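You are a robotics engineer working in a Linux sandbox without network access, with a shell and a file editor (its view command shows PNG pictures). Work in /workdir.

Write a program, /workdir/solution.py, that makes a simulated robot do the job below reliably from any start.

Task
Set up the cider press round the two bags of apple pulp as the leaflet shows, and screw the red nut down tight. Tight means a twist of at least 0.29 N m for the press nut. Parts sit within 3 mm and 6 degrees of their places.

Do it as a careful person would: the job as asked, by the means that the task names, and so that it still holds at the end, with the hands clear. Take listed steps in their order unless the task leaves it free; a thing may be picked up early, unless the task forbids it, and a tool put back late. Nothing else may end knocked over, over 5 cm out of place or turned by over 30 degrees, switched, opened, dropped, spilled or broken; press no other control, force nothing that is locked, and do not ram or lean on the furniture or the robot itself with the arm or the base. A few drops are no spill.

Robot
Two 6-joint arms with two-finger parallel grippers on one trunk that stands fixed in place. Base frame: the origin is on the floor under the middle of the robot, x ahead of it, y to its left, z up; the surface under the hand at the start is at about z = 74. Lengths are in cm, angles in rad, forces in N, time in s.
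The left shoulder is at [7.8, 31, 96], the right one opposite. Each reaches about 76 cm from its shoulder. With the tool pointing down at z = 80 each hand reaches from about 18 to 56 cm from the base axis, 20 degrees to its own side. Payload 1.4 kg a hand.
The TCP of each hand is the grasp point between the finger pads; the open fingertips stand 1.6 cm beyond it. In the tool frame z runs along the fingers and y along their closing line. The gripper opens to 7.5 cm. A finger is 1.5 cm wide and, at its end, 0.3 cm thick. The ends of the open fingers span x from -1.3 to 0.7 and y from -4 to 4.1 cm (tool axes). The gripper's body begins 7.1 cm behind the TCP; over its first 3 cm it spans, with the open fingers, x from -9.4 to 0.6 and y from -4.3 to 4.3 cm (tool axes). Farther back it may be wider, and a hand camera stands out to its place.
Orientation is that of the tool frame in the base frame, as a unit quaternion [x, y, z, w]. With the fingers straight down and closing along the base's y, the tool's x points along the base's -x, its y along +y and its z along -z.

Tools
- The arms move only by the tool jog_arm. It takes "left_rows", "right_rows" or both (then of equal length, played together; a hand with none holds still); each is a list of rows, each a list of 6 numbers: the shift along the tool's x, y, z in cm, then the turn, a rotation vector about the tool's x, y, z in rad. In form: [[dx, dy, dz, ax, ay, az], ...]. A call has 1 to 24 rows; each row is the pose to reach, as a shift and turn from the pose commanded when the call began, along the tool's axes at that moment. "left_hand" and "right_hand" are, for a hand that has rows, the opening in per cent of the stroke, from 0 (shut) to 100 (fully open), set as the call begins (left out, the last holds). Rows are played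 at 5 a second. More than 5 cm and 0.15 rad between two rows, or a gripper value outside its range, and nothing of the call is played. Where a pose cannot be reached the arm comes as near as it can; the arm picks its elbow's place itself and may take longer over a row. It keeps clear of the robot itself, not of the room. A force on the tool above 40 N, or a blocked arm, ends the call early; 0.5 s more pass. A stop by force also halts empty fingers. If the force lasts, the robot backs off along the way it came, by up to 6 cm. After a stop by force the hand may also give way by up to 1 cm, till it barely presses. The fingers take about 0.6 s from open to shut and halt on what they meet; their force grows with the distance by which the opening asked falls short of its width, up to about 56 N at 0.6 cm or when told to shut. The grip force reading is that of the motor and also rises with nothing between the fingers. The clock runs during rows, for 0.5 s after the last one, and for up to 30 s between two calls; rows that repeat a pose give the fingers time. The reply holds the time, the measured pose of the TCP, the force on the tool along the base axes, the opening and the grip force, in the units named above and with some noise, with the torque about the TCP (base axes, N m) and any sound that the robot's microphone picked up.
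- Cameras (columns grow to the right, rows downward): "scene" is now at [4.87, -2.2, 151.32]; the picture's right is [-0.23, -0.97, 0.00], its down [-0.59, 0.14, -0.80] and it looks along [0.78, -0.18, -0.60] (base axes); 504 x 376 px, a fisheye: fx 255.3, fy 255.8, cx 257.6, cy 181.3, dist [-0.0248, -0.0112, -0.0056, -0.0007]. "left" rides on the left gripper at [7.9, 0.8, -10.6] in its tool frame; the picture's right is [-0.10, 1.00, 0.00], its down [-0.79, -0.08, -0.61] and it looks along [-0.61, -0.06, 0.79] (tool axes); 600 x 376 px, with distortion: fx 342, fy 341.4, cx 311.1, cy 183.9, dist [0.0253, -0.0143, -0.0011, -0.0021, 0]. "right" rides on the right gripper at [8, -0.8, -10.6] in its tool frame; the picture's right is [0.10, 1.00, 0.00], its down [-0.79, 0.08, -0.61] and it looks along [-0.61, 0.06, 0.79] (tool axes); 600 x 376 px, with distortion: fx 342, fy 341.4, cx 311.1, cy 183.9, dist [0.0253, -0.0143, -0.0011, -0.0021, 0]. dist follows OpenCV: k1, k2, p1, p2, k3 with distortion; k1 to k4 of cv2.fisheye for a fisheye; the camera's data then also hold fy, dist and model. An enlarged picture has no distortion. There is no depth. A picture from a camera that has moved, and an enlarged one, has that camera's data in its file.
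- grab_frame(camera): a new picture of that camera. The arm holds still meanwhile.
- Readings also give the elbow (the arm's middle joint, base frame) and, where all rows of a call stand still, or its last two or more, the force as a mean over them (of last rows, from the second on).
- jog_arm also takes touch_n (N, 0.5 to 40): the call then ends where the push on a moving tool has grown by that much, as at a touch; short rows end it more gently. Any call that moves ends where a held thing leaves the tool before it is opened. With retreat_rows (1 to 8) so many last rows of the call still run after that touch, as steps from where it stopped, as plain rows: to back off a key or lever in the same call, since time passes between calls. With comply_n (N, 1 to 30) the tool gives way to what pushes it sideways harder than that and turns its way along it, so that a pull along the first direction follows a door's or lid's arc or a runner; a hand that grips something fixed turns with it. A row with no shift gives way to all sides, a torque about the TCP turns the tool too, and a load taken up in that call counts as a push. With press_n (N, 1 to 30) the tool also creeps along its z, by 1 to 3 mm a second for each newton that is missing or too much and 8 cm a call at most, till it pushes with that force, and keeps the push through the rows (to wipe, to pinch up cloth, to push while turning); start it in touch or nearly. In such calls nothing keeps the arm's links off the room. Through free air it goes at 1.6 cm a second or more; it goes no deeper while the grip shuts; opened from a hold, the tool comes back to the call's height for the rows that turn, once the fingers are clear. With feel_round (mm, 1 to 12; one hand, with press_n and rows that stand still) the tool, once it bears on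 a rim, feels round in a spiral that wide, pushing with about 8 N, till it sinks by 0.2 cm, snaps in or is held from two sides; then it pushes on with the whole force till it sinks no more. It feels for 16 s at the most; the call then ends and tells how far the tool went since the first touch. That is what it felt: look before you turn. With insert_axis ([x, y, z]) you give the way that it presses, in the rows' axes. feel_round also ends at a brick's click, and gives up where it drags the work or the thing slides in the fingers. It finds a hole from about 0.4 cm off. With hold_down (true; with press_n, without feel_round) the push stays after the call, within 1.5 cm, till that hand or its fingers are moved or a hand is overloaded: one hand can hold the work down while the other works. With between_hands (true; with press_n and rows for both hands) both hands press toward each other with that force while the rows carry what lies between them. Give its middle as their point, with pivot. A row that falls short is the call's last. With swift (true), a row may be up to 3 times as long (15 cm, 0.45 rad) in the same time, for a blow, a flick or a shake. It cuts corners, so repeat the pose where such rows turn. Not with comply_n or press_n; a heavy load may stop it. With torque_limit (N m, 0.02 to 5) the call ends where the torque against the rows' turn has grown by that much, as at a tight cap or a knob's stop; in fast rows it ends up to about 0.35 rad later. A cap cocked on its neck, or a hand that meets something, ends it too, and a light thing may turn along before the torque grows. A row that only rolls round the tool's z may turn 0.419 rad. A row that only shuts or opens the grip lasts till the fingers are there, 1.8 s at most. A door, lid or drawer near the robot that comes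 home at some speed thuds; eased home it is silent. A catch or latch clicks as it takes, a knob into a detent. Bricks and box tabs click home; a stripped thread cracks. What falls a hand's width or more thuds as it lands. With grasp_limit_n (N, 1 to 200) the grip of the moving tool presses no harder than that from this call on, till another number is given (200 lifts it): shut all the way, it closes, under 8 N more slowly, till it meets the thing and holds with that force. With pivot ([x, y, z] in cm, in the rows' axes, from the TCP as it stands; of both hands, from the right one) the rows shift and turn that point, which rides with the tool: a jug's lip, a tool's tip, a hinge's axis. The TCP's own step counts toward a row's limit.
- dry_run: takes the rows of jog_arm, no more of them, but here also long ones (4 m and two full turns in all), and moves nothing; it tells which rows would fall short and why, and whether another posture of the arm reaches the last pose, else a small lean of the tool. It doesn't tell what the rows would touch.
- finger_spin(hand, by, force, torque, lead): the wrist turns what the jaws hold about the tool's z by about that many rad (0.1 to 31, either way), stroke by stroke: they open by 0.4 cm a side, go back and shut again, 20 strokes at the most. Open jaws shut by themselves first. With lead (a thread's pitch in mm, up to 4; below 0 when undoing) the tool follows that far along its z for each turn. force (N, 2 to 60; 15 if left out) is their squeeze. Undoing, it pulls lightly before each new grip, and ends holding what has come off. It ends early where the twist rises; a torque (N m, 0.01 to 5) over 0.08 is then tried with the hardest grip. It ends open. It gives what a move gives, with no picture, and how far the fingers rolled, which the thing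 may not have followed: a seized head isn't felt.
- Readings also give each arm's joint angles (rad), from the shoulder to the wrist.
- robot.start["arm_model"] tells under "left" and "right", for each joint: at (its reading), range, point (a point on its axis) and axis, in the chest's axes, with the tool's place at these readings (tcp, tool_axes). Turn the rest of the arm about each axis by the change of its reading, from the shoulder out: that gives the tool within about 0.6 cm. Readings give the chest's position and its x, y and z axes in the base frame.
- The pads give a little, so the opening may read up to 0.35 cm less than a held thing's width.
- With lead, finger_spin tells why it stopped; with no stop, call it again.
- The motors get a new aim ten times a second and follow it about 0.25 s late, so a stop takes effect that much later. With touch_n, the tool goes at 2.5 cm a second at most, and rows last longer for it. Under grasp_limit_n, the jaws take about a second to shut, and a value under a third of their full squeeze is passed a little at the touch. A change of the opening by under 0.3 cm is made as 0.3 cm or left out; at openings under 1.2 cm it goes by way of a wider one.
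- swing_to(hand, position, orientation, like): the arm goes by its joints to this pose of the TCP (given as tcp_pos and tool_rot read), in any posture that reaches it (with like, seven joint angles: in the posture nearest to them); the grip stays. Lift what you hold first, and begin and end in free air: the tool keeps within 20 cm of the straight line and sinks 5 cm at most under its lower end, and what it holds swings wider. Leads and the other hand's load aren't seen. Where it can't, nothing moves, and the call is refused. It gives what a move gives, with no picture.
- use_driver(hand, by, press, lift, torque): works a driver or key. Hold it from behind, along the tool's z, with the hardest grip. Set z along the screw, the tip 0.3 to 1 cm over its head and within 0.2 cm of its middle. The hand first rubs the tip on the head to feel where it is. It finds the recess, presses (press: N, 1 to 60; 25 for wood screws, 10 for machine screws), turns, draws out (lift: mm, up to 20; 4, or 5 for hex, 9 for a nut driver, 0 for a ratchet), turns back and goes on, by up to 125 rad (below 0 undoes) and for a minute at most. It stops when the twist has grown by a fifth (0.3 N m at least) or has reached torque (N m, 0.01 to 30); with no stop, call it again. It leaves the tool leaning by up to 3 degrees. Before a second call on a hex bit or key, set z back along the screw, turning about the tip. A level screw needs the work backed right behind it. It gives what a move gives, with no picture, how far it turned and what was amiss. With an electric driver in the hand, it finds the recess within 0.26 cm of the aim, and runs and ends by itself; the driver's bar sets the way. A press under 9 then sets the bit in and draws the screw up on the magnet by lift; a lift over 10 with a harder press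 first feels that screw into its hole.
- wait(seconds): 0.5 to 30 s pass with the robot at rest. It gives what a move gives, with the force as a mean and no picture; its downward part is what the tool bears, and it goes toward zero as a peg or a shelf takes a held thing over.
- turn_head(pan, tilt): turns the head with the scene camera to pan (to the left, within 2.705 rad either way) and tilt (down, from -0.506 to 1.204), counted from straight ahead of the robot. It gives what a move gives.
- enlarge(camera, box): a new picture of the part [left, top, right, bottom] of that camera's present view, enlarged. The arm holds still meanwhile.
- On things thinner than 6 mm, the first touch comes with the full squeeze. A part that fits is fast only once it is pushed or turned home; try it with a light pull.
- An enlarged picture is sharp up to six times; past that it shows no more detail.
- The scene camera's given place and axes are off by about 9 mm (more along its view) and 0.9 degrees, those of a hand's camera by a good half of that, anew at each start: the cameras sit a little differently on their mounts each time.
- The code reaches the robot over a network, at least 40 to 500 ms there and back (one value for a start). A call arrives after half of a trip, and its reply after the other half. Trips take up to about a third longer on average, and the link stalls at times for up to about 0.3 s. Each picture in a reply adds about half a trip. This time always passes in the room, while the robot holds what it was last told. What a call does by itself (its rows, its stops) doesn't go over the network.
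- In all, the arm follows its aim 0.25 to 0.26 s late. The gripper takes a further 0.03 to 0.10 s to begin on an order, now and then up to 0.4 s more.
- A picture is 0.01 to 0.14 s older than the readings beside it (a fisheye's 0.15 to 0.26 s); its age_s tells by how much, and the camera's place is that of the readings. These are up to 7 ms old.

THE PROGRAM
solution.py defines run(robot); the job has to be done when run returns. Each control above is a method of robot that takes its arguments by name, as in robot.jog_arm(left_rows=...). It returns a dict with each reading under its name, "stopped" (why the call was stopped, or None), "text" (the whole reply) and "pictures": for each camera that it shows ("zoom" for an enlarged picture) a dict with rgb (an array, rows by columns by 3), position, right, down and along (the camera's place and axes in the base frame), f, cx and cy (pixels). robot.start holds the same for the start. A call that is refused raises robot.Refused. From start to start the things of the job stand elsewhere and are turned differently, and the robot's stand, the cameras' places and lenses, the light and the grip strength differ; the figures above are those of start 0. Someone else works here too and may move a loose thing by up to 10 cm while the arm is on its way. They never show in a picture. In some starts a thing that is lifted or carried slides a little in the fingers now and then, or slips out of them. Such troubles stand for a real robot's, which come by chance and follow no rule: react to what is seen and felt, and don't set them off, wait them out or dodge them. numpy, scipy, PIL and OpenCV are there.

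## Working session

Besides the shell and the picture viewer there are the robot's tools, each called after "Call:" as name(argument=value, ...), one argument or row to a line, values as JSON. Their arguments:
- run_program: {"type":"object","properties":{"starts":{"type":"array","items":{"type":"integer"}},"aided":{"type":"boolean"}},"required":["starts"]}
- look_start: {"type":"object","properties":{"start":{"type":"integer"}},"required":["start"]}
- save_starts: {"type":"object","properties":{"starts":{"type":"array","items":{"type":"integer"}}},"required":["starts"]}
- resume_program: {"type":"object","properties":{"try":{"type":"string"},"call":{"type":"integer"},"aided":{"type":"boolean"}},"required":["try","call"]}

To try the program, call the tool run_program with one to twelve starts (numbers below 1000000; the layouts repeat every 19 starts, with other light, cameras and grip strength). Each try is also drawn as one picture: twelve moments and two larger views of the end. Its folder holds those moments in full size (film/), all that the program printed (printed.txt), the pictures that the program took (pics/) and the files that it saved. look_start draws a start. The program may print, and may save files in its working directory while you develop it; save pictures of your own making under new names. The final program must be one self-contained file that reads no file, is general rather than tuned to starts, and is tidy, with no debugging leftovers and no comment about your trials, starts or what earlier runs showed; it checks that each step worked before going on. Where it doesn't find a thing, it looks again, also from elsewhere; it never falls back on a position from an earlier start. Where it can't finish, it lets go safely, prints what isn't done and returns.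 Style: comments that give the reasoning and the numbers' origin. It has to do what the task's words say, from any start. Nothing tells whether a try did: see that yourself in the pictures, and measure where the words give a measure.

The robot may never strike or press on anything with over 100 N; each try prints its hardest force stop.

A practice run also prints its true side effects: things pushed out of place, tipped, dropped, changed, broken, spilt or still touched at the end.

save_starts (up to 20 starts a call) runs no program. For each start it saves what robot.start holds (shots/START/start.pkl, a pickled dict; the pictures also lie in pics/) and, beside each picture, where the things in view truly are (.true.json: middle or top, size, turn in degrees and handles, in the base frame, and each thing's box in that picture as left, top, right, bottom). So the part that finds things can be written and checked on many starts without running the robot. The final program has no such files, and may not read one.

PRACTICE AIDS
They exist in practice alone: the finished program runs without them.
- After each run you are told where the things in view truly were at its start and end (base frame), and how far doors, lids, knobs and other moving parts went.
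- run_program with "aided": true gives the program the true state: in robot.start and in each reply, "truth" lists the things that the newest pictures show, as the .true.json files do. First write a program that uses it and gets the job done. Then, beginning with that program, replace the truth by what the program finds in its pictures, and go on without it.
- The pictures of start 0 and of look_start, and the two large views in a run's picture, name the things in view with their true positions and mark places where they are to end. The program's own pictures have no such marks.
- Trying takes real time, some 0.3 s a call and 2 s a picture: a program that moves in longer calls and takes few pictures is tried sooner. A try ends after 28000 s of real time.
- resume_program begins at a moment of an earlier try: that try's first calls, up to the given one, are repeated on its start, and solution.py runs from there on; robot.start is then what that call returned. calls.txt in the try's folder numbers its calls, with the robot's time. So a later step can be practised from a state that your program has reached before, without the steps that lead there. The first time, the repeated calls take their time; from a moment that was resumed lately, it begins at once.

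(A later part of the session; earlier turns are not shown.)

```bash
cd /workdir && cat src/e_arm.py
```

```text
# --------------------------------------------------------------------------
# The arms. Link lengths and joint ranges are those of robot.start["arm_model"];
# the gripper's form is fitted to pictures of it.
# --------------------------------------------------------------------------

LINKS = np.array([26.4, 25.22, 7.4, 6.3])   # upper arm, forearm, wrist, and the motor square to that
ELBOW_BEND = 0.2403                         # the elbow's reading with the arm straight
WRIST_POINT = np.array([-4.4, 0, -16.62])   # where the last two axes meet, in the tool's frame
DOWN = np.diag([-1.0, 1.0, -1.0])
# The elbow stays bent: in a straighter arm the force reckoned from the motors runs wild.
RANGES = np.array([[-2.58, 3.02], [-1.536, 2.059], [0.46, 3.054], [-1.536, 1.536], [0.035, 3.107], [-2.059, 2.059]])
STROKE = 7.5
MOST_TRIM = np.array([2.0, 2.0, 3.0, 0.08, 0.08, 0.08])     # beyond the sag under a bag, something is in the way

# A finger's sections from the tip back: z, the far and the near x, the inner face's y at both, the outer y
FINGER = np.array([[1.59, -0.44, 0.61, 0.0, 0.0, 0.267], [0.4, -1.54, 0.61, 0.0, 0.0, 0.479],
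                   [-1.1, -2.91, 0.61, 0.084, 0.03, 0.745], [-2.6, -4.25, 0.61, 0.174, 0.047, 1.35],
                   [-4.1, -6.45, 0.61, 0.44, 0.13, 2.01], [-5.3, -9.3, 0.78, 0.2, 0.22, 2.29]])


def finger_shape(side):
    s = Shape(0.15)
    z, far, near, inner_far, inner_near, outer = FINGER.T
    rings = np.transpose([[far, side * inner_far, z], [near, side * inner_near, z],
                          [near, side * outer, z], [far, side * outer, z]], (2, 0, 1))
    for a, b in zip(rings, rings[1:]):
        s.hull([a, b])
        back, flank = unit(np.cross(EY, b[0] - a[0])), unit(np.cross(EX, b[2] - a[2]))
        s.line(a[0], b[0], -side * EY, back * np.sign(back[2]))
        s.line(a[1], b[1], -side * EY, EX, crease=False)
        s.line(a[2], b[2], flank * np.sign(side * flank[1]), EX, crease=False)
    s.line(*rings[0, :2], -side * EY, EZ)
    s.line(*rings[0, 1:3], EX, EZ)
    return s.hull(list(itertools.product((-9.4, 0.7), (0.2 * side, 2.4 * side), (-5.3, -7.1)))).finish(13)


def finger_balls():
    """Balls (x, y, z, radius) that fill a finger."""
    balls = []
    for z in np.r_[1.45:-2.7:-0.55, -3.2:-6.5:-1.0]:
        _, far, near, inner, _, outer = (np.interp(-z, -FINGER[:, 0], column) for column in FINGER.T)
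        r = (outer - inner) / 2
        xs = np.linspace(far + 0.6 * r, near - 0.8 * r, int((near - far) / max(0.55, 1.3 * r)) + 2)
        balls += [(x, inner + r, z, r + 0.05 * (1.45 - z)) for x in xs]     # more margin away from the tip
    return np.array(balls)


FINGER_SHAPES = {side: finger_shape(side) for side in (1, -1)}
PALM_SHAPE = Shape().box((-9.4, -4.3, -8.7), (0.7, 4.3, -6.2), edges=None).finish(14)
FINGER_BALLS = finger_balls()
CAMERA_MIDDLE = np.array([8.9, 0.9, -12.0])     # on the left hand; the right one is its mirror image
# Palm, motor and camera stalk, each with about 0.5 cm of margin, and the camera
BODY_BALLS = np.array([(x, y, -7.5, 1.9) for x in np.linspace(-8.4, -0.4, 6) for y in np.linspace(-3.2, 3.2, 5)]
                      + [(-4.4, 0, z, 3.5) for z in (-10.5, -13)] + [(-8.4, y, -9.7, 1.9) for y in (-2.5, 0, 2.5)]
                      + [(x, 0.06 * (x + 4.4), -12.2, 1.35) for x in np.arange(-0.5, 7, 1.0)] + [(*CAMERA_MIDDLE, 2.2)])


def wrist_shape(side):
    """What else of a hand may hide things from the scene camera: the motor, the camera's stalk and the camera."""
    s = Shape().cylinder(3.1, -19.5, -8.4, frame=shift(WRIST_POINT[0]), rims=())
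    s.box((0, -0.7, -13), (12.5, 0.7, -11.5), frame=shift(WRIST_POINT[0]) @ turned(about_z=3.3 * side), edges=None)
    return s.box((-1.25,) * 3, (1.25,) * 3, frame=shift(*CAMERA_MIDDLE * [1, side, 1]) @ turned(0, -37.5, 0),
                 edges=None).finish(24)


def gripper_balls(side, widths):
    """For each opening, the balls that fill a hand."""
    fingers = FINGER_BALLS + np.multiply.outer(widths, [[0, 0.5, 0, 0]])
    body = np.broadcast_to(BODY_BALLS * [1, side, 1, 1], (len(widths),) + BODY_BALLS.shape)
    return np.concatenate([fingers, fingers * [1, -1, 1, 1], body], 1)


def shoulder(side):
    return np.array([6.0, 30.0 * side, 96.0])


def arm_points(side, q):
    """The elbow, the forearm's end, the wrist point, and the middle of the motor that sticks out from there."""
    slopes = np.cumsum(q[..., 1:4] + [0, -ELBOW_BEND, ELBOW_BEND], axis=-1)[..., [0, 1, 2, 2], None] - np.c_[[0, 0, 0, np.pi / 2]]
    points = 2 * EX + np.cumsum(LINKS[:, None] * (np.sin(slopes) * EX + np.cos(slopes) * EZ), axis=-2)
    return apply(pose(rot(-side * q[..., :1] * EZ), shoulder(side)), points)


def forward(side, q):
    """The tool's pose for joint angles (the six real ones of the seven that are read)."""
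    R = rot(-side * q[..., :1] * EZ) @ rot((q[..., 1:4].sum(-1, keepdims=True) - np.pi) * EY) \
        @ rot(side * (q[..., 4:5] - np.pi / 2) * EX) @ DOWN @ rot(-side * q[..., 5:] * EZ)
    return pose(R, arm_points(side, q)[..., 2, :] - R @ WRIST_POINT)


def inverse(side, T):
    """Joint angles for a tool pose; out of reach, the elbow comes out straight, and so out of range."""
    wrist = T[..., :3, 3] + T[..., :3, :3] @ WRIST_POINT - shoulder(side)
    azimuth = np.arctan2(wrist[..., 1], wrist[..., 0])
    R = rot(-azimuth[..., None] * EZ) @ T[..., :3, :3]
    slope = np.arctan2(R[..., 0, 2], R[..., 2, 2]) % (2 * np.pi)
    ahead = np.sin(slope)[..., None] * R[..., 2, :] - np.cos(slope)[..., None] * R[..., 0, :]
    r = np.hypot(wrist[..., 0], wrist[..., 1]) - 2 - LINKS[2] * np.sin(slope)
    z = wrist[..., 2] - LINKS[2] * np.cos(slope)
    upper, fore = LINKS[:2]
    bend = np.arccos(((r * r + z * z - upper ** 2 - fore ** 2) / (2 * upper * fore)).clip(-1, 1))
    lift = np.arctan2(r, z) - np.arctan2(fore * np.sin(bend), upper + fore * np.cos(bend))
    return np.stack([-side * azimuth, lift, bend + ELBOW_BEND, slope - lift - bend - ELBOW_BEND,
                     np.pi / 2 + side * np.arcsin(R[..., 1, 2].clip(-1, 1)),
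                     -side * np.arctan2(ahead[..., 1], -ahead[..., 0])], -1)


def slack(side, q, width):
    """How far (rad) the nearest joint is from the end of its range, or the hand from the robot's keep-clear zone.

    The zone and the balls that stay out of it are fitted to the answers of dry_run, to about 0.4 cm.
    15 cm count as 1 rad.
    """
    # x, y, z, radius, and the share of the opening by which the ball moves along y
    half = np.array([(0, -0.1, 0.7, 3.4, 0.5), (-0.1, 0.9, -5.5, 4.2, 0.5), (-6.2, -0.3, -5.9, 5.5, 0.5),
                     (-9.7, 3.9, -9.3, 3.2, 0)])
    balls = np.vstack([half, half * [1, -1, 1, 1, -1], (9.1, 0.9 * side, -12.2, 3.9, 0)])
    x, y, z = np.moveaxis(apply(forward(side, q), balls[:, :3] + np.multiply.outer(width, np.outer(balls[:, 4], EY))), -1, 0)
    plate = np.linalg.norm(np.maximum([x - 14, np.abs(y) - 42, np.abs(z - 82.4) - 2.7], 0), axis=0)
    column = np.linalg.norm([x - 6, np.abs(y) - 30, np.maximum(z - 97.3, 0)], axis=0) - 3.7
    free = (np.minimum(plate, column) - balls[:, 3]).min(-1)
    return np.minimum(np.minimum(q - RANGES[:, 0], RANGES[:, 1] - q).min(-1), (free - 0.25) / 15)


def tool_pose(p, yaw=0.0, pitch=0.0, roll=0.0):
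    """The fingers down, then rolled sideways, pitched forward and turned left (degrees)."""
    return shift(*p) @ turned(0, 0, yaw) @ turned(0, -pitch, 0) @ turned(roll, 0, 0) @ pose(DOWN)


class Trouble(Exception):
    """A step didn't go as it should."""


class Errors:
    """How the true tool differs from the one that is read; a Kalman filter learns it from pictures.

    The state: an offset for each joint, its sag for each cm of lever, the arm's pose
    in the scene camera's world, and a small rest that holds only near where it was seen.
    """

    SIGMAS = np.r_[0.02, 0.025, 0.03, 0.05, 0.05, 0.05, 0, 4e-4, 6e-4, 2e-3, 2e-3, 2e-3,
                   0.9, 0.9, 0.6, 0.006, 0.006, 0.016, 0.12, 0.12, 0.12, 0.004, 0.004, 0.004]
    MIDDLE = shift(40, 0, TABLE)

    def __init__(self, side):
        self.side, self.state, self.covariance = side, np.zeros(24), np.diag(self.SIGMAS ** 2)

    def offsets(self, q, state):
        nudged = q[..., None, :] + 1e-3 * np.r_[np.zeros((1, 6)), np.eye(6)]
        heights = forward(self.side, nudged)[..., 2, :] @ [-3, 0, -9, 1]    # of the gripper's middle
        return state[..., :6] + state[..., 6:12] * (heights[..., 1:] - heights[..., :1]) / 1e-3

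    def base(self, state):
        return self.MIDDLE @ from_row(state[..., 12:18]) @ inv(self.MIDDLE)

    def true_pose(self, q, state=None):
        state = self.state if state is None else state
        return self.base(state) @ forward(self.side, q + self.offsets(q, state)) @ from_row(state[..., 18:])

    def joints_for(self, T):
        """The readings at which the tool truly is at T."""
        q = inverse(self.side, inv(self.base(self.state)) @ T @ inv(from_row(self.state[18:])))
        return q - self.offsets(q, self.state)

    def fade(self, distance, angle):
        keep = np.r_[np.ones(18), np.full(6, np.exp(-distance / 20 - angle / 0.8))]
        self.state = self.state * keep
        self.covariance = self.covariance * np.outer(keep, keep) + np.diag((1 - keep ** 2) * self.SIGMAS ** 2)

    def prior(self, q):
        """The covariance of the tool's pose, and how that pose follows the state."""
        J = to_row(inv(self.true_pose(q)) @ self.true_pose(q, self.state + 1e-5 * np.eye(24))).T / 1e-5
        return J @ self.covariance @ J.T + np.diag(np.r_[np.full(3, 0.03), np.full(3, 0.0015)] ** 2), J

    def learn(self, q, T, covariance):
        """Takes in a fit of the tool's pose that was made under this filter's prior."""
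        before, J = self.prior(q)
        gain = self.covariance @ J.T @ np.linalg.inv(before)
        self.covariance = self.covariance - gain @ (before - covariance) @ gain.T
        expected, start = self.true_pose(q), self.state
        wanted = J @ gain @ to_row(inv(expected) @ T)
        self.state = start + gain @ to_row(inv(expected) @ T)
        # A large first step isn't quite linear; the rest of it is made up.
        self.state += gain @ (wanted - to_row(inv(expected) @ self.true_pose(q)))


class Arm:
    """One arm: where its hand truly is, and moves to true poses."""

    def __init__(self, robot, name):
        self.robot, self.name, self.side = robot, name, 1 if name == "left" else -1
        self.errors, self.hand, self.held = Errors(self.side), Node(np.eye(4)), None
        self.fingers = [Node(np.eye(4), self.hand, FINGER_SHAPES[side]) for side in (1, -1)]
        self.parts = self.fingers + [Node(np.eye(4), self.hand, PALM_SHAPE)]
        self.read, self.calibrated = None, False
        self.take_in(robot.start)
        self.mount = inv(self.read) @ camera_pose(robot.start["pictures"][name])    # as it is said to be
        self.camera = Node(self.mount, self.hand)
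        self.aim = self.read            # the pose last commanded, from which rows count
        self.adrift = True              # whether that pose is only guessed, as at the start and after a stop
        self.trim = np.zeros(6)         # what the command is ahead by, against friction and load
        self.intent = None              # the pose at which it is about to take or to leave a part
        self.source = None              # the pose at which it took its load
        self.shunned = []               # such poses at which something went wrong
        self.rest = self.errors.joints_for(tool_pose((22, 47 * self.side, 100), yaw=45 * self.side))

    def take_in(self, reply):
        def reading(key):
            return np.array(reply[f"{self.name}_{key}"], float)

        read = pose(Rotation.from_quat(reading("tool_rot")).as_matrix(), reading("tcp_pos"))
        if self.read is not None:
            self.errors.fade(*gap(self.read, read))
        self.read, self.q, self.reply = read, inverse(self.side, read), reply
        self.width, self.force, self.moment = float(reading("gripper_width")), reading("force"), reading("moment")
        self.hand.T = self.errors.true_pose(self.q)
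        for finger, side in zip(self.fingers, (1, -1)):
            finger.T = shift(y=side * self.width / 2)

    def bulk(self):
        """The wrist and the links as bodies, roughly."""
        joints = np.vstack([shoulder(self.side), apply(self.errors.base(self.errors.state), arm_points(self.side, self.q))])
        bodies = [Node(self.hand.T, shape=wrist_shape(self.side))]
        for a, b in zip(joints, joints[1:]):
            z, length = unit(b - a), np.linalg.norm(b - a)
            x = unit(np.cross(z, [0.1, 1, 0]))
            bodies.append(Node(pose(np.c_[x, np.cross(z, x), z], a),
                               shape=Shape().cylinder(3.0, -3, length + 3, rims=()).finish(length + 6)))
        return bodies

    def leeway(self, T, width):
        return slack(self.side, self.errors.joints_for(T), width)

    def command(self, q):
        T = forward(self.side, q)
        return pose(rot(self.trim[3:]) @ T[..., :3, :3], T[..., :3, 3] + self.trim[:3])

    def jog(self, poses, opening=None, **options):
        """Plays commanded poses as rows. A stop is Trouble, unless the options ask for stops."""
        if opening is not None:
            options[f"{self.name}_hand"] = float(np.clip(100 * opening / STROKE, 0, 100))
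        rows = to_row(inv(self.aim) @ np.array(poses))
        self.take_in(self.robot.jog_arm(**{f"{self.name}_rows": rows.tolist()}, **options))
        stopped = self.reply["stopped"]
        short = "out of reach" in self.reply["text"]
        self.aim, self.adrift = (self.read, True) if stopped or short else (poses[-1], self.adrift)
        if short and len(poses) > 1:    # a single row only works the fingers
            raise Trouble(f"the {self.name} arm fell short")
        if stopped and not {"touch_n", "torque_limit", "press_n"} & set(options):
            raise Trouble(f"the {self.name} arm was stopped: {stopped}")

    def follow(self, path, speed=3.0, opening=None, **options):
        """Goes through joint angles at up to `speed` cm a row, easing in and out so that the arm doesn't swing."""
        corners = np.vstack([inverse(self.side, self.untrimmed_aim()), path])
        along = np.linspace(0, len(corners) - 1, 24 * len(corners))
        dense = np.column_stack([np.interp(along, np.arange(len(corners)), joint) for joint in corners.T])
        T = forward(self.side, dense)
        distance, angle = gap(T[:-1], T[1:])
        effort = np.r_[0, np.cumsum(np.maximum(distance / speed, angle / min(0.11, 0.06 * speed)) + 1e-9)]
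        marks = np.linspace(0, effort[-1], int(effort[-1] / 17) + 2)
        for first, last in zip(marks, marks[1:]):
            count = int(last - first + min(5, 1.5 + 1.5 * np.sqrt((last - first) * speed)))
            pace = np.minimum(np.minimum(np.arange(count) + 0.5, count - np.arange(count) - 0.5), 4)
            at = first + (last - first) * np.cumsum(pace) / pace.sum()
            rows = self.command(np.column_stack([np.interp(at, effort, joint) for joint in dense.T]))
            self.jog(rows, opening, **options)
            opening = None
            if self.reply["stopped"]:
                break

    def swing_home(self):
        """Of all moves, only this one names its pose outright; so it makes the commanded pose known again."""
        home = forward(self.side, self.rest)
        self.take_in(self.robot.swing_to(hand=self.name, position=home[:3, 3].tolist(),
                                         orientation=Rotation.from_matrix(home[:3, :3]).as_quat().tolist(),
                                         like=self.reply[f"{self.name}_joint angles"]))
        self.aim, self.adrift, self.trim = home, False, np.zeros(6)

    def untrimmed_aim(self):
        return pose(rot(-self.trim[3:]) @ self.aim[:3, :3], self.aim[:3, 3] - self.trim[:3])

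    def move(self, T, speed=0.8):
        """A straight move to a true pose."""
        distance, angle = gap(self.hand.T, T)
        count = int(distance / 1.5 + angle / 0.1) + 1
        path = self.errors.joints_for(between(self.hand.T, T, (np.arange(count) + 1) / count))
        if slack(self.side, path, self.width).min() < -0.03:
            raise Trouble(f"the {self.name} arm can't reach there")
        self.follow(path, speed)

    def miss(self, T, point):
        """What the hand lacks to T: the shift of a point of it and the turn, along the world's axes."""
        return np.r_[(T - self.hand.T)[:3] @ np.r_[point, 1], rot_vector(T[:3, :3] @ self.hand.T[:3, :3].T)]

    def settle(self, T, within=0.1, point=PAD, tries=5):
        """Trims the command until a point of the hand is where it would be at T; heights count less.

        Friction puts each step about 0.8 mm off at random, so what will do grows from try to try.
        """
        for count in range(tries):
            miss = self.miss(T, point)
            distance, askew = np.linalg.norm(miss[:3] * [1, 1, 0.4]), np.linalg.norm(miss[3:]) > 0.017
            if distance < within + 0.01 * count and not askew:
                break
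            self.trim += self.miss(T, np.zeros(3)) if askew else np.r_[miss[:3], 0, 0, 0] * (0.7 if distance < 0.25 else 1)
            self.trim = self.trim.clip(-MOST_TRIM, MOST_TRIM)
            self.follow([self.errors.joints_for(T)], 0.4)

    def grip(self, opening, force=200):
        self.jog([self.aim], opening, grasp_limit_n=force)
```

```bash
cd /workdir && cat src/f_plan.py
```

```text
# --------------------------------------------------------------------------
# Planning: which hand takes a part how, and by which way it goes
# --------------------------------------------------------------------------

FAR = 3.0       # clearances beyond this are all as good
GAPE = 1.5      # by how much the fingers open wider than what they are to take
LET_GO = 0.7    # and than what they let go of, at the least
LEVEL = 0.15        # the fingers point down at least this much (the sine), or the hand would lie on the table
AWKWARD = 10    # the cost from which a plan leaves hardly any room for errors
RANDOM = np.random.default_rng(0)   # one stream for all plans, so that a second try goes another way
# The plate on which the arms stand juts out over the table.
BASE_PLATE = Shape().box((-20, -40, 70), (14.3, 40, 85), edges=None).finish(120)


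def clearance(arm, T, width, bodies, load=None, shy=()):
    """For each tool pose, the least gap between the bodies and the arm with its load.

    shy: bodies that are less well known or topple at a touch; narrow gaps to them count as half as wide.
    """
    balls = gripper_balls(arm.side, np.broadcast_to(width, len(T)))
    carried = apply(T @ load.T, load.kind.points) if load else np.zeros((len(T), 0, 3))
    elbow, forearm, wrist, motor = np.moveaxis(arm_points(arm.side, inverse(arm.side, T)), 1, 0)
    links = np.stack([wrist, motor] + [forearm + k * (elbow - forearm) for k in (0, 0.15, 0.3, 0.5)], 1)
    points = np.concatenate([apply(T, balls[..., :3]), carried, links], 1).reshape(-1, 3)
    radii = np.tile(np.r_[balls[0, :, 3], np.zeros(carried.shape[1]), np.full(6, 4.5)], len(T))
    # Only the fingertips may come close to the table, as trays have rims and holders.
    gaps = points[:, 2] - radii - TABLE - np.where(radii > 0.45, 1.6, 0)
    for body in bodies + [Node(arm.errors.base(arm.errors.state), shape=BASE_PLATE)]:
        corners = apply(body.world, body.shape.corners)
        for group, radius in ((radii <= 1, 1), (radii > 1, 4.5)):
            near = in_box(points, corners.min(0) - FAR - radius, corners.max(0) + FAR + radius)
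            near = near[group[near]]
            found = body.shape.distance(apply(inv(body.world), points[near]), FAR + radius)
            found -= radii[near]
            gaps[near] = np.minimum(gaps[near], found - (body in shy) * (found / 2).clip(0, 0.8))
    # The camera on its stalk can also meet the arm's own forearm.
    camera = T[:, :3] @ np.r_[CAMERA_MIDDLE * [1, arm.side, 1], 1]
    own = np.linalg.norm(links[:, 2:] - camera[:, None], axis=-1).min(1) - 7.5
    return np.minimum(np.minimum(gaps.reshape(len(T), -1).min(1), 3 * own), FAR)


def backed_off(T, distance, askew=False):
    """The tool drawn back, half along its fingers and half upward; from a skewed grip, along its fingers alone."""
    return pose(T[..., :3, :3], T[..., :3, 3] + distance * unit(EZ * (not askew) - T[..., :3, 2]))


def raised(T, height):
    return shift(z=height) @ T


def stand_off(kind):
    """How far back the fingertips are well clear of a part that they are to take."""
    return 5.5 if kind in (BAG, STAVE) else 4.5


class Grips:
    """Ways in which one arm may hold a part: the tool's poses on it, the widths, and what each costs so far.

    askew: whether the fingers close askew on it.
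    """

    def __init__(self, arm, T, widths, costs, askew=False):
        good = np.flatnonzero(np.isfinite(costs))
        good = good[np.argsort(costs[good])]
        self.arm, self.T, self.widths, self.costs, self.askew = arm, T[good], widths[good], costs[good], askew

    def plus(self, costs):
        return Grips(self.arm, self.T, self.widths, self.costs + costs, self.askew)

    def only(self, index):
        return Grips(self.arm, self.T[index], self.widths[index], self.costs[index], self.askew)

    def few(self, count=14):
        """The cheapest of each attitude."""
        attitudes = np.rint(self.T[:, :3, 1:3].reshape(-1, 6) * 8) + 0.0
        return self.only(np.sort(np.unique(attitudes, axis=0, return_index=True)[1])[:count])

    @property
    def cost(self):
        return self.costs.min(initial=np.inf)


def all_grips(arm, kind):
    return Grips(arm, kind.grips, kind.widths, kind.costs)


def present_grip(arm):
    return Grips(arm, inv(arm.held.T)[None], np.array([arm.width]), np.zeros(1))


def strain(arm, ways, widths):
    """The cost of ways (lists of tool poses) for the joints: they like room, and a tool that hangs down."""
    room = arm.leeway(ways, np.reshape(widths, (-1, 1))).min(1)
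    lean = np.degrees(np.arccos(-ways[:, 0, 2, 2].clip(-1, 1)))
    cost = 6 * np.maximum(0.3 - room, 0) + 200 * np.maximum(0.05 - room, 0) + (lean / 45) ** 2
    for T in arm.shunned:
        distance, angle = gap(T, ways[:, 0])
        cost += 4 * np.exp(-(distance / 3) ** 2 - (angle / 0.4) ** 2)
    return np.where(room > 0, cost, np.inf)


def blinded(arm, T, bodies):
    """For each tool pose, whether a stave or the hoop stands between the hand's camera and the pads."""
    line = apply(T, np.linspace(arm.camera.T[:3, 3], PAD, 15)[:-2]).reshape(-1, 3)
    gaps = [body.shape.distance(apply(inv(body.world), line), 0.5) for body in bodies if body.kind in (STAVE, HOOP)]
    return np.reshape(gaps, (-1, len(T), 13)).min((0, 2), initial=0.5) < 0.2


def rate(arm, ways, widths, bodies, graze=0.0, target=None):
    """The cost of each way with the gaps that it leaves; infinite where it can't be gone."""
    cost = strain(arm, ways, widths) if len(ways) else np.zeros(0)
    shy = [body for body in bodies if body.kind is STAVE and body.parent is None and body is not target]
    reached = np.flatnonzero(np.isfinite(cost))
    for first in range(0, len(reached), 200):       # in lots, to spare the memory
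        lot = reached[first:first + 200]
        free = clearance(arm, ways[lot].reshape(-1, 4, 4), widths[lot].repeat(ways.shape[1]), bodies, shy=shy)
        free = free.reshape(len(lot), -1).min(1)
        cost[lot] += np.where(free + graze > (-0.3 if arm.held else -0.1),
                              3 * np.maximum(0.8 - free, 0) + 30 * np.maximum(0.1 - graze - free, 0), np.inf)
        cost[lot] += 0.4 * AWKWARD * blinded(arm, ways[lot, 0], [body for body in bodies if body is not target])
    return cost


def pick_costs(grips, thing, bodies):
    """The cost of taking a thing where it lies, by each of the grips."""
    T = thing.world @ grips.T
    cost, down = np.full(len(T), np.inf), T[:, 2, 2] < -LEVEL
    if down.any():
        ways = [backed_off(T[down], k * stand_off(thing.kind), grips.askew) for k in (0, 0.25, 0.6, 1)]
        ways += [raised(T[down], 3)] * (not grips.askew)    # a skewed grip leaves by the way it came
        openings = np.minimum(grips.widths[down] + GAPE, STROKE)
        cost[down] = rate(grips.arm, np.stack(ways, 1), openings, bodies, target=thing)
    return cost


def pad_share(kind, square, widths, moves):
    """How much of the worse pad meets its face of the part, when it is moved from where it lies square on it."""
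    spots = apply(moves, PAD_SPOTS - PAD)
    closing = moves[:, None, :3, 1] / moves[:, None, 1, 1:2]
    met = [apply(square, spots + closing * (side * widths[:, None, None] / 2 - spots[..., 1:2])) for side in (-1, 1)]
    touching = (kind.shape.distance(np.reshape(met, (-1, 3)), 0.2) < 0.05).reshape(2, len(moves), -1)
    # The very tips count little: they alone would only flick a rounded edge away.
    return np.average(touching, 2, np.where(PAD_SPOTS[:, 2] > 1, 0.3, 1)).min(0)


def skewed_grips(arm, thing, bodies):
    """Fingers that close askew turn the part, or hold it by two edges; that serves where nothing else reaches.

    Such grips are bred from the square ones: round by round, the best are changed at random, by less and less.
    """
    kind = thing.kind
    k = np.flatnonzero((thing.world @ kind.grips)[:, 2, 2] < -0.02)
    rows = np.zeros((len(k), 6))
    for scale in (1, 0.7, 0.5, 0.35, 0.25, 0.15, 0.1):
        parents = RANDOM.integers(len(k), size=2500)
        k, rows = k[parents], rows[parents] + scale * RANDOM.normal(size=(2500, 6)) * [0.5, 0, 0.5, 0.35, 0.1, 0.35]
        square, moves = kind.grips[k] @ shift(*PAD), from_row(rows)
        skews, shares = np.arccos(moves[:, 1, 1].clip(0.3, 1)), pad_share(kind, square, kind.widths[k], moves)
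        grips, widths = square @ moves @ shift(*-PAD), kind.widths[k] / np.cos(skews) + np.tan(skews) - 0.3
        costs, T = 6 * skews ** 2 + 0.6 / (shares + 0.02), thing.world @ grips
        openings = np.minimum(widths + GAPE, STROKE)
        margins = np.min([15 * arm.leeway(backed_off(T, back, True), openings) for back in (0, 2, stand_off(kind))]
                         + [20 * (-LEVEL - T[:, 2, 2]) + 0.5], 0)
        hopeful = np.argsort(costs + 8 * np.maximum(0.8 - margins, 0))[:700]    # clearances take long to work out
        margins = np.minimum(margins[hopeful], 0.5 + clearance(arm, T[hopeful], openings[hopeful], bodies))
        best = hopeful[np.argsort(costs[hopeful] + 8 * np.maximum(0.8 - margins, 0))[:100]]
        k, rows = k[best], rows[best]
    # Beyond some 45 degrees, the part would squirt out.
    grips = Grips(arm, grips[best], widths[best], np.where((shares > 0.04) & (skews < 0.85), costs, np.inf)[best], True)
    return grips.plus(pick_costs(grips, thing, bodies))


def way_to(place, T):
    """The tool's poses on the way into a place and out again; T is its pose in the place's frame."""
    way_in = [place.world @ shift(*offset) @ T for offset in place.way_in]
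    seated = place.world @ shift(z=place.drop) @ T
    halves = [(a + b) / 2 for a, b in zip(way_in, way_in[1:] + [seated])]
    way_out = [backed_off(seated, k * stand_off(place.kind), place.topples) for k in (0.4, 1)]
    return np.stack([seated] + way_in + halves + way_out, -3)


def put_costs(grips, place, bodies):
    """The cost of setting a part into a place, for each of the turns that will do and each grip."""
    T = place.turns[:, None] @ grips.T
    down = (place.world @ T)[..., 2, 2] < -LEVEL
    costs = np.full(down.shape, np.inf)
    if down.any():
        # A round part has the same few poses over and over; each is rated once.
        widths = np.broadcast_to(grips.widths, down.shape)[down]
        _, first, same = np.unique(np.c_[T[down].reshape(-1, 16), widths].round(3) + 0.0, axis=0,
                                   return_index=True, return_inverse=True)
        costs[down] = rate(grips.arm, way_to(place, T[down][first]), widths[first] + LET_GO, bodies,
                           place.graze)[same.ravel()] + 0.8 * AWKWARD * (widths > place.widest)
    return costs


def resting_place(bench, thing, holds, onward=None):
    """A bare spot to which one of the holds can bring a thing, and from which an onward grip can take it.

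    Returns the cost, that hold and the place.
    """
    kind, ground = thing.kind, bench.ground()
    best = best_spot(bench, thing, ground.spots(thing, *kind.rests[0]), holds, onward)
    if best[0] < 2 * AWKWARD or not (holds[0].arm.held or 0.5 < tilt_of(thing.world) < np.pi - 0.5):
        return best
    # What can't be stood up is set down in another way, from which it can be; or so tilted that it topples upright.
    righted = np.array([rest for rest, _ in kind.rests[:1] + kind.perches])[:, None, None] @ kind.alike[:, None]
    righting = onward and [grips.plus(np.where((righted @ grips.T)[..., 2, 2].min((0, 1)) < -0.42, 0, np.inf))
                           for grips in (all_grips(arm, kind) for arm in bench.arms)]
    for k, (rest, period) in enumerate(kind.rests[1:] + kind.perches, 1):
        topple = inv(rest) @ kind.rests[0][0] if k >= len(kind.rests) else None
        # Laid down as it lies now, it gains nothing but room round it; so that comes last.
        same = onward and topple is None and (thing.world[2, :3] @ kind.alike[:, :3, :3] @ rest[2, :3]).max() > 0.7
        extra = 1.5 * AWKWARD if same else 0.5 * AWKWARD
        cost, hold, place = best_spot(bench, thing, ground.spots(thing, rest, period), holds, righting, topple)
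        if cost + extra < best[0]:
            best = cost + extra, hold, place
    return best


def best_spot(bench, thing, spots, holds, onward, topple=None):
    """Spots are first ranked by the joints' strain alone, which is quick. topple: how the thing moves when let go."""
    kind, bodies = thing.kind, bench.obstacles(thing)
    spots = spots[RANDOM.permutation(len(spots))[:900]]
    after = spots if topple is None else spots @ topple
    turns = kind.alike[::1 + len(kind.alike) // 7]

    def from_above(options, poses):
        downs = [(poses[:1, None, None] @ turns[:, None] @ grips.T)[..., 2, 2] < -LEVEL for grips in options]
        return [grips.only(np.flatnonzero(down.any((0, 1)))).few() for grips, down in zip(options, downs)]

    def rough(options, poses):
        best = np.full(len(poses), np.inf)
        for grips in options:
            T = (turns[:, None] @ grips.T).reshape(-1, 4, 4)
            for grip, width, cost in zip(T, *np.tile([grips.widths, grips.costs], len(turns))):
                if (poses[0] @ grip)[2, 2] < -LEVEL:
                    ways = np.stack([poses @ grip, raised(poses @ grip, 4)], 1)
                    best = np.minimum(best, cost + strain(grips.arm, ways, width + GAPE))
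        return best

    holds, onward = from_above(holds, spots), from_above(onward or [], after)
    # A spot hard by other things would leave no room for the hand.
    points = apply(spots, kind.points[::4])
    room = np.min([body.shape.distance(apply(inv(body.world), points.reshape(-1, 3)), 6.0) for body in bodies],
                  axis=0).reshape(points.shape[:2]).min(1)
    estimates = rough(holds, spots) + (rough(onward, after) if onward else 0) + np.where(room > 1, 0.4 * (6 - room), np.inf)
    best = np.inf, None, None
    for count, k in enumerate(np.argsort(estimates)[:120]):
        if not np.isfinite(estimates[k]) or (count > 15 and best[0] < estimates[k] + 3):
            break
        place = Place(kind, spots[k], np.outer((2.6, 0.9), spots[k][2, :3]))
        if topple is not None:      # a hand that low can't keep the usual margin to the table
            place.topples, place.drop = True, 0.8
        hold = min((grips.plus(put_costs(grips, place, bodies).min(0)) for grips in holds), key=lambda g: g.cost)
        cost = hold.cost + 0.4 * (6 - room[k])
        if onward and cost < best[0]:
            cost += min(grips.plus(pick_costs(grips, Node(after[k] @ turn, kind=kind), bodies)).cost
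                        for grips in onward for turn in turns)
        if cost < best[0]:
            best = cost, hold, place
    return best


def plan(bench, place, things):
    """How to get one of the things into a place, or nearer to that: the cost, the thing, its grips, and where it goes."""
    bodies = bench.obstacles()
    held = [arm for arm in bench.arms if arm.held]
    onward = [grips.plus(put_costs(grips, place, bench.obstacles(*things[:len(things) == 1])).min(0))
              for grips in (all_grips(arm, place.kind) for arm in bench.arms)]
    if held:
        grips = present_grip(held[0])
        direct = [(held[0].held, grips.plus(put_costs(grips, place, bodies).min(0)))]
    else:
        direct = [(thing, grips.plus(pick_costs(grips, thing, bodies)))
                  for thing in things for grips in onward]
    thing, grips = min(direct, key=lambda option: option[1].cost)
    best = grips.cost, thing, grips, place
    if best[0] < AWKWARD:
        return best
    # If one hand can't do it in one go, or only barely, the part is set down on the way and taken anew.
    holds = {thing: [present_grip(held[0])] if held else
             [grips.plus(pick_costs(grips, thing, bodies)) for grips in (all_grips(arm, place.kind) for arm in bench.arms)]
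             for thing in things}
    for thing in sorted(holds, key=lambda thing: min(grips.cost for grips in holds[thing]))[:2]:
        if any(len(grips.T) for grips in holds[thing]):
            cost, grips, spot = resting_place(bench, thing, holds[thing], onward)
            if cost + 1 < best[0]:
                best = cost + 1, thing, grips, spot
    # Where it goes from a skewed grip is planned once it is seen how it hangs in the fingers.
    cramped = [thing for thing in things if best[0] == np.inf or min(grips.cost for grips in holds[thing]) > AWKWARD]
    for thing, arm in itertools.product(cramped if not held and best[0] > 2 * AWKWARD else [], bench.arms):
        grips = skewed_grips(arm, thing, bodies)
        if grips.cost + 2 * AWKWARD < best[0]:
            best = grips.cost + 2 * AWKWARD, thing, grips, None
    return best


def way_up(arm, q, width, bodies):
    """Joint angles that lead straight up from these until the hand and its load are in the clear."""
    heights = np.arange(0, 12.1, 1.0)
    T = np.array([raised(arm.errors.true_pose(q), height) for height in heights])
    path, room = arm.errors.joints_for(T), clearance(arm, T, width, bodies, arm.held)
    barred = (room < min(room[0] - 0.1, 0.4)) | (slack(arm.side, path, width) < min(slack(arm.side, q, width) - 0.01, 0.05))
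    merit = np.where(np.cumsum(barred) > 0, -np.inf, np.minimum(room, 2.2) - 0.07 * heights)
    return np.r_[[q], path[1:merit.argmax() + 1]]


def find_path(arm, start, goal, width, bodies):
    """Joint angles that lead from start to goal: a tree grows from each, over random poses, until they meet."""
    end_poses = arm.errors.true_pose(np.array([start, goal]))
    end_room = clearance(arm, end_poses, width, bodies, arm.held)
    least_slack = min(slack(arm.side, np.array([start, goal]), width).min() - 0.01, 0.05)

    def free(q):
        # Fast moves stray by a centimetre, hence the margin; less will do near the slow ends.
        T = arm.errors.true_pose(q)
        distance, angle = gap(T[:, None], end_poses)
        needed = (end_room - 0.15 + 0.15 * (distance + 8 * angle)).min(1).clip(max=margin)
        return (clearance(arm, T, width, bodies, arm.held) > needed) & (slack(arm.side, q, width) > least_slack)

    def length(a, b):
        return np.linalg.norm((a - b) * [40, 40, 30, 18, 18, 10], axis=-1)     # each joint's usual lever

    def passable(a, b):
        count = int(length(a, b) / 1.3) + 2
        q = a + np.outer(np.arange(1, count) / count, b - a)
        return free(q[(count - 2) % 6 // 2::6]).all() and free(q).all()

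    def shortened(route):
        if len(route) < 3:
            return route
        last = next(k for k in range(len(route) - 1, 0, -1) if k == 1 or passable(route[0], route[k]))
        return route[:1] + shortened(route[last:])

    for margin, count in ((1.8, 80), (1.2, 250), (0.6, 500)):
        if passable(start, goal):
            return np.array([goal])
        T = arm.errors.true_pose(start + np.outer(RANDOM.uniform(-0.3, 1.3, count).clip(0, 1), goal - start))
        wander = RANDOM.normal(size=(count, 6)) * [6, 6, 3, 0.2, 0.2, 0.3] * np.linspace(0.1, 2 / margin, count)[:, None]
        T = pose(rot(wander[:, 3:]) @ T[:, :3, :3], T[:, :3, 3] + wander[:, :3] + np.outer(RANDOM.uniform(0, 13, count), EZ))
        upward = np.array([raised(end, height) for height in (3, 6, 9, 12) for end in end_poses])
        nodes = arm.errors.joints_for(np.r_[upward, T])
        nodes = nodes[slack(arm.side, nodes, width) > 0.05]
        trees = [[start]], [[goal]]     # each holds the routes from its root
        for node in nodes[free(nodes)] if len(nodes) else []:
            joined = []
            for tree in trees:
                nearest = sorted(tree, key=lambda route: length(route[-1], node))[:2]
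                route = next((route for route in nearest if passable(route[-1], node)), None)
                if route:
                    tree.append(route + [node])
                    joined.append(route)
            if len(joined) == 2:
                return np.array(shortened(joined[0] + [node] + joined[1][::-1])[1:])
    raise Trouble(f"no free way for the {arm.name} arm")
```

```bash
cd /workdir && cat src/g_bench.py
```

```text
# --------------------------------------------------------------------------
# What is where: kept up to date from the scene camera and the hands' cameras
# --------------------------------------------------------------------------

class Bench:
    """The robot and the things before it. The world is the scene camera's, levelled on the pan."""

    def __init__(self, robot):
        self.robot = robot
        self.arms = [Arm(robot, "left"), Arm(robot, "right")]
        self.eye = self.view = self.fence = self.area = None
        self.pan = Node(np.eye(4), kind=PAN)
        self.things, self.phantoms = [], []
        self.changed = True     # whether anything was moved since the last panorama

    def obstacles(self, *ignored):
        known = [self.fence, self.pan] + self.things if self.fence else []
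        return [body for body in known if body not in ignored + tuple(arm.held for arm in self.arms)]

    def travel(self, arm, q, opening=None):
        """Takes an arm to joint angles by a free way, after the other has made room."""
        for other in self.arms:
            if other is not arm and q is not arm.rest:
                self.park(other)
        width = arm.width if opening is None else max(arm.width, opening)
        bodies = self.obstacles()
        up, down = (way_up(arm, end, width, bodies) for end in (arm.q, q))
        across = find_path(arm, up[-1], down[-1], width, bodies)
        if len(up) > 1:
            arm.follow(up[1:], 1.5)
        # A bag makes the soft arm sag by up to 3 cm; on the way, the command is kept higher by as much.
        sag = (arm.trim + arm.miss(arm.errors.true_pose(up[-1]), PAD))[2].clip(0, 3) if arm.held else 0.0
        arm.trim = sag * np.r_[EZ, 0, 0, 0]
        for corner in np.r_[up[-1:], across] if sag > 0.8 else across:
            arm.follow([corner], opening=opening)
        if len(down) > 1:
            arm.settle(arm.errors.true_pose(down[-1]), 0.3)
            arm.follow(down[-2::-1], 1.2)

    def park(self, arm):
        if np.abs(arm.q - arm.rest).max() > 0.1:
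            self.travel(arm, arm.rest)
        if arm.adrift:
            arm.swing_home()

    def zoom(self, centre, half):
        """An enlargement of the scene camera's view, about these tangents of the viewing angles."""
        box = fisheye_box(self.robot.start["pictures"]["scene"], centre - half, centre + half)
        return self.robot.enlarge(camera="scene", box=box)["pictures"]["zoom"]

    def panorama(self):
        """The whole table in eight enlargements, with both arms out of the way."""
        for arm in self.arms:
            self.park(arm)
        if self.eye is None:
            self.robot.turn_head(pan=0.0, tilt=1.0)
        tiles = [self.zoom(np.array(centre), 0.225) for centre in itertools.product((-0.6, -0.2, 0.2, 0.6), (-0.2, 0.22))]
        picture = stitch(tiles, (-0.81, -0.41), (0.81, 0.43))
        self.eye = self.eye or Node(camera_pose(picture))
        self.view, self.changed = View(picture, self.eye), False
        self.eye.sill = find_sill(self.view)
        return self.view

    def ground(self):
        view = self.panorama() if self.changed else self.view
        return Ground(view, self.obstacles(), self.area)

    def survey(self):
        """Checks the loose and the doubtful things against a new panorama, and looks for those that are missing."""
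        view = self.panorama()
        self.relocate_pan(view)
        for thing in self.loose() + [thing for thing in self.things if thing.parent is self.pan and not thing.quality]:
            others = [body for body in [self.pan] + self.things if body is not thing]
            probe = Node(thing.world, kind=thing.kind)
            prior = spread(0.3, 5) if thing.parent else spread((0.15, 0.15, 0), (0, 0, 2), probe.T)
            share, count = agreement([settle(view, probe, others, prior)])
            if thing.parent and share > 0.6:
                thing.place(probe.T)
                thing.quality, thing.doubt = 1.0, prior
            elif thing.quality < SURE or (count > 25 and share < 0.5):
                self.forget(thing)
        finder = Finder(view, [self.pan] + self.things, self.phantoms, WORK_AREA)
        self.things += finder.accept(SURE)
        self.fence = find_fence(view, self.pan, self.things)
        if self.area is None:
            # The table reaches at least as far as the parts on it do, and the trays a little farther.
            points = np.vstack([apply(thing.world, thing.kind.points)[:, :2] for thing in [self.pan] + self.things])
            self.area = np.array([points.min(0) - 2, points.max(0) + 2])
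            self.area[0, 0] = table_edge(view, self.pan, points[:, 0].min()) + 1
        if not self.phantoms:       # while nothing has misled the hands, a part that half shows will be standing
            self.things += finder.accept(LIKELY, self.on_table)
        self.find(view, True, LIKELY)

    def find(self, view, fallen, least):
        area = self.area + [[-3, -12], [8, 12]]     # a part may have been moved, or have toppled
        self.things += Finder(view, [self.pan] + self.things, self.phantoms, area, fallen).accept(least, self.on_table)

    def forget(self, thing):
        self.things.remove(thing)
        thing.parent = None

    def on_table(self, thing):
        """Whether a thing is near the others, and not a drawing on the leaflet."""
        x, y = thing.T[:2, 3]
        behind = self.view.on_level(self.view.project(thing.T[None, :3, 3]), TABLE + 1)
        return x > self.area[0, 0] - 3 and self.area[0, 1] - 12 < y < self.area[1, 1] + 12 \
            and self.fence.shape.distance(behind)[0] > 0

    def complete(self):
        return len(self.things) == sum(kind.count for kind in KINDS)

    def hunt(self):
        """Looks from the hands' cameras, at each tray and before and behind the pan, for what the head doesn't see."""
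        self.inspect()
        views = []
        for (ahead, aside, turn), arm in itertools.product(((0, 30, -30), (0, 38, 30), (16, 8, 0), (-10, 8, 0)), self.arms):
            if self.complete() or any(arm.held for arm in self.arms):
                break
            picture = self.peer(arm, self.pan.T[:3, 3] + [ahead, aside * arm.side, 3], STROKE, turn * arm.side, 0, 0)
            view = picture and View(picture, arm.camera)
            if view and self.look(arm, [view])[1] > 0.55:
                views.append(view.frozen())
                self.find(view, False, SURE)
        for view in views:      # fallen parts come last: with so many attitudes to try, clutter may pass for one
            self.find(view, True, SURE)
            self.inspect()

    def inspect(self):
        """From one side, a fallen part may seem to lie in several ways; a second view, from a hand, tells which."""
        for thing in self.loose():
            for arm in sorted(self.arms, key=lambda arm: -arm.side * thing.T[1, 3]):
                picture = thing.rivals and not arm.held and self.peer(arm, thing.T[:3, 3], STROKE, 0, 0, 0)
                if not picture:
                    continue
                view, seen, (first, guesses), thing.rivals = View(picture, arm.camera), thing.T, thing.rivals, None
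                self.things.remove(thing)
                self.look(arm, [view])
                self.things.append(thing)
                self.choose(arm, [view, first], thing, guesses, lambda T: spread(0.5, 6))
                if self.look(arm, [view], thing, spread(0.25, 3))[0] > 0.6:
                    thing.quality = 1.0
                else:
                    self.phantoms.append(seen)
                    self.forget(thing)

    def loose(self, kind=None):
        """The things that are neither in the press nor in a hand."""
        return [thing for thing in self.things if thing.parent is None and kind in (None, thing.kind)]

    def pan_stands(self, view):
        """Whether the pan is still where it is thought to be."""
        probe = Node(self.pan.T, kind=PAN)
        outline = settle(view, probe, self.things, spread((0.3, 0.3, 0), (0, 0, 1.5)))
        return agreement([outline])[0] > 0.65 and gap(probe.T, self.pan.T)[0] < 0.3

    def relocate_pan(self, view):
        start, first = self.pan.T, self.pan.doubt is None
        if not first:
            outline = settle(view, self.pan, self.things, spread((0.3, 0.3, 0), (0, 0, 1.5)))
            if agreement([outline])[0] > 0.7:
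                return face_pan(view, self.pan, self.things)
        if not find_pan(view, self.pan, self.things, level_camera=first):
            self.pan.T = start
            raise Trouble("the pan isn't to be seen")
        self.pan.doubt = spread((0.04, 0.04, 0), (0, 0, 0.15))

    def review(self, things):
        """Fits things that stand in the press to the head's view; with the arms away, that is good to a millimetre."""
        for arm in self.arms:
            self.park(arm)
        view = self.overlook(self.pan, 0.21)
        if not self.pan_stands(view):
            raise Trouble("the pan has been moved")
        settle(view, self.pan, self.things, spread((0.1, 0.1, 0), (0, 0, 0.5)))
        for thing in things:
            probe = Node(thing.world, kind=thing.kind)
            others = [body for body in [self.pan] + self.things if body is not thing]
            share, count = agreement([settle(view, probe, others, spread((0.25, 0.25, 0.03), (0.3, 0.3, 2), probe.T))])
            if share > 0.7:
                thing.place(probe.T)
            elif share < 0.45 and count > 30:
                thing.quality = 0.0
                raise Trouble(f"the {thing.kind.name} isn't where it was put")

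    def overlook(self, thing, half=0.17):
        """An enlarged view of a thing from the head."""
        seen = (inv(self.eye.T) @ thing.world)[:3, 3]
        return View(self.zoom(seen[:2] / seen[2], half), self.eye)

    def grab(self, arm, thing=None):
        """A view of the hand's camera; and one of a thing from the head, as the first hardly tells its distance."""
        views = [View(self.robot.grab_frame(camera=arm.name)["pictures"][arm.name], arm.camera)]
        return views + [self.overlook(thing)] if thing else views

    def outline(self, arm, view, thing):
        """A thing's outline, with all that may hide it; a frozen view was taken with the arm elsewhere."""
        own = arm.parts + arm.bulk() if view.camera is self.eye else arm.parts * (view.camera is arm.camera)
        return Outline(view, thing, [self.pan] + self.things + own)

    def look(self, arm, views, focus=None, prior=None):
        """Fits the hand's pose, and one thing's within a prior, to the views.

        Returns the share of that thing's outline which is found, and the same for all the rest.
        What is hidden is neither found nor missed: its share is NaN, which is neither high nor low.
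        """
        eye = arm.camera.world[:3, 3]
        around = [body for body in [self.pan] + self.things
                  if body is not focus and np.linalg.norm(body.world[:3, 3] - eye) < 45]
        priors = {arm.hand: root(arm.errors.prior(arm.q)[0]), **{body: body.doubt for body in around}}
        if focus:
            priors[focus] = focus.doubt if prior is None else prior
        means = {node: node.T for node in priors}

        def outlines(things, views):
            return [self.outline(arm, view, thing) for view in views for thing in things]

        for scale in (1, 0.35) if np.abs(priors[arm.hand][3:]).max() > 0.015 else (1,):
            search(outlines(around, views[:1]), arm.hand, scale * priors[arm.hand], 800)
        for scale in (1, 0.3) if focus else ():
            search(outlines([focus], views), focus, scale * priors[focus], 800)
        own, others = outlines([focus] * bool(focus), views), outlines(around, views[:1])
        covariances = refine(own + others + outlines(arm.fingers + around, views[1:]), priors, means)
        # The arm's bulk is only roughly known, so what the head fails to see doesn't count against the thing.
        share = max(share * min(count / 20, 1) for share, count in (agreement(own), agreement(own[:1])))
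        if focus and share < 0.6 and len(own[0].index) < 15:
            share = np.nan
        rest, count = agreement(others)
        rest = rest if count > 40 else share
        self.note(arm, views, focus, share, rest, means, covariances)
        if rest > 0.55:
            arm.errors.learn(arm.q, arm.hand.T, covariances[arm.hand])
        elif count > 40:    # perhaps the hand is farther off than the filter thinks possible
            arm.errors.covariance += np.diag(0.15 * Errors.SIGMAS) ** 2
        arm.hand.T = arm.errors.true_pose(arm.q)
        for node in around + [focus] * bool(focus):
            if node is focus and share > 0.55:
                node.doubt = root(covariances[node] + np.diag(np.repeat([0.025, rad(0.3)], 3) ** 2))
            elif not (node is self.pan and rest > 0.55):
                node.T = means[node]
        return share, rest

    def choose(self, arm, views, thing, guesses, prior):
        """Fits a thing from each of several guesses, and leaves it where most of its outline is found."""
        fits = []
        for thing.T in guesses:
            for scale in (1, 0.3):
                outlines = [self.outline(arm, view, thing) for view in views]
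                search(outlines, thing, scale * prior(thing.T), 300)
            refine(outlines, {thing: prior(thing.T)})
            share, count = agreement(outlines)
            fits.append(((share - 0.5) * np.sqrt(count), thing.T))
        thing.T = max(fits, key=lambda fit: fit[0])[1]

    def note(self, *args):
        pass

    def peer(self, arm, target, opening, turn, pitch, roll):
        """A picture of a point from the hand's camera, at about these angles; None where the arm can't get there."""
        heading = np.degrees(np.arctan2(*(target - shoulder(arm.side))[1::-1]))
        # The point is to lie some 30 cm before the camera, in the part of the picture above the fingers.
        T = np.array([tool_pose(target, heading + turn, pitch + more, roll) @ shift(5, 0, -back)
                      for more in (0, 12, 24, 36) for back in (24, 21, 18)])
        good = (arm.leeway(T, STROKE) > 0.12) & (clearance(arm, T, STROKE, self.obstacles()) >= FAR)
        if not good.any():
            return None
        self.travel(arm, arm.errors.joints_for(T[good.argmax()]), opening)
        arm.take_in(self.robot.wait(seconds=0.7))
        return self.robot.grab_frame(camera=arm.name)["pictures"][arm.name]

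    def calibrate(self, arm):
        """Learns the arm's errors from views of the pan, and the camera's mount from its own fingers."""
        shots, arm.errors = [], Errors(arm.side)
        arm.take_in(arm.reply)
        for opening_and_angles in ((2.5, 0, 30, 0), (5.0, 25, 12, 15), (3.5, -25, 20, -15)):
            picture = self.peer(arm, self.pan.T[:3, 3] + 4 * EZ, *opening_and_angles)
            if picture:
                shots.append((picture, arm.width))
                self.fit_mount(arm, shots)
                self.look(arm, [View(picture, arm.camera)])
        # Had the pan been moved meanwhile, that would have passed for an error of the arm.
        self.park(arm)
        if not self.pan_stands(self.overlook(self.pan)):
            raise Trouble("the pan has been moved")
        arm.calibrated = True

    def fit_mount(self, arm, shots):
        hand = Node(np.eye(4))
        camera, prior = Node(arm.camera.T, hand), spread((0.4, 0.4, 0.9), 0.3)
        rigs = [(View(picture, camera), [Node(shift(y=side * width / 2), hand, FINGER_SHAPES[side]) for side in (1, -1)])
                for picture, width in shots]

        def outlines():
            return [Outline(view, finger, fingers) for view, fingers in rigs for finger in fingers]

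        for scale in (1.1, 0.6, 0.2) if len(shots) == 1 else (0.2,):
            search(outlines(), camera, scale * prior)
        refine(outlines(), {camera: prior}, {camera: arm.mount})
        arm.camera.T = camera.T
```

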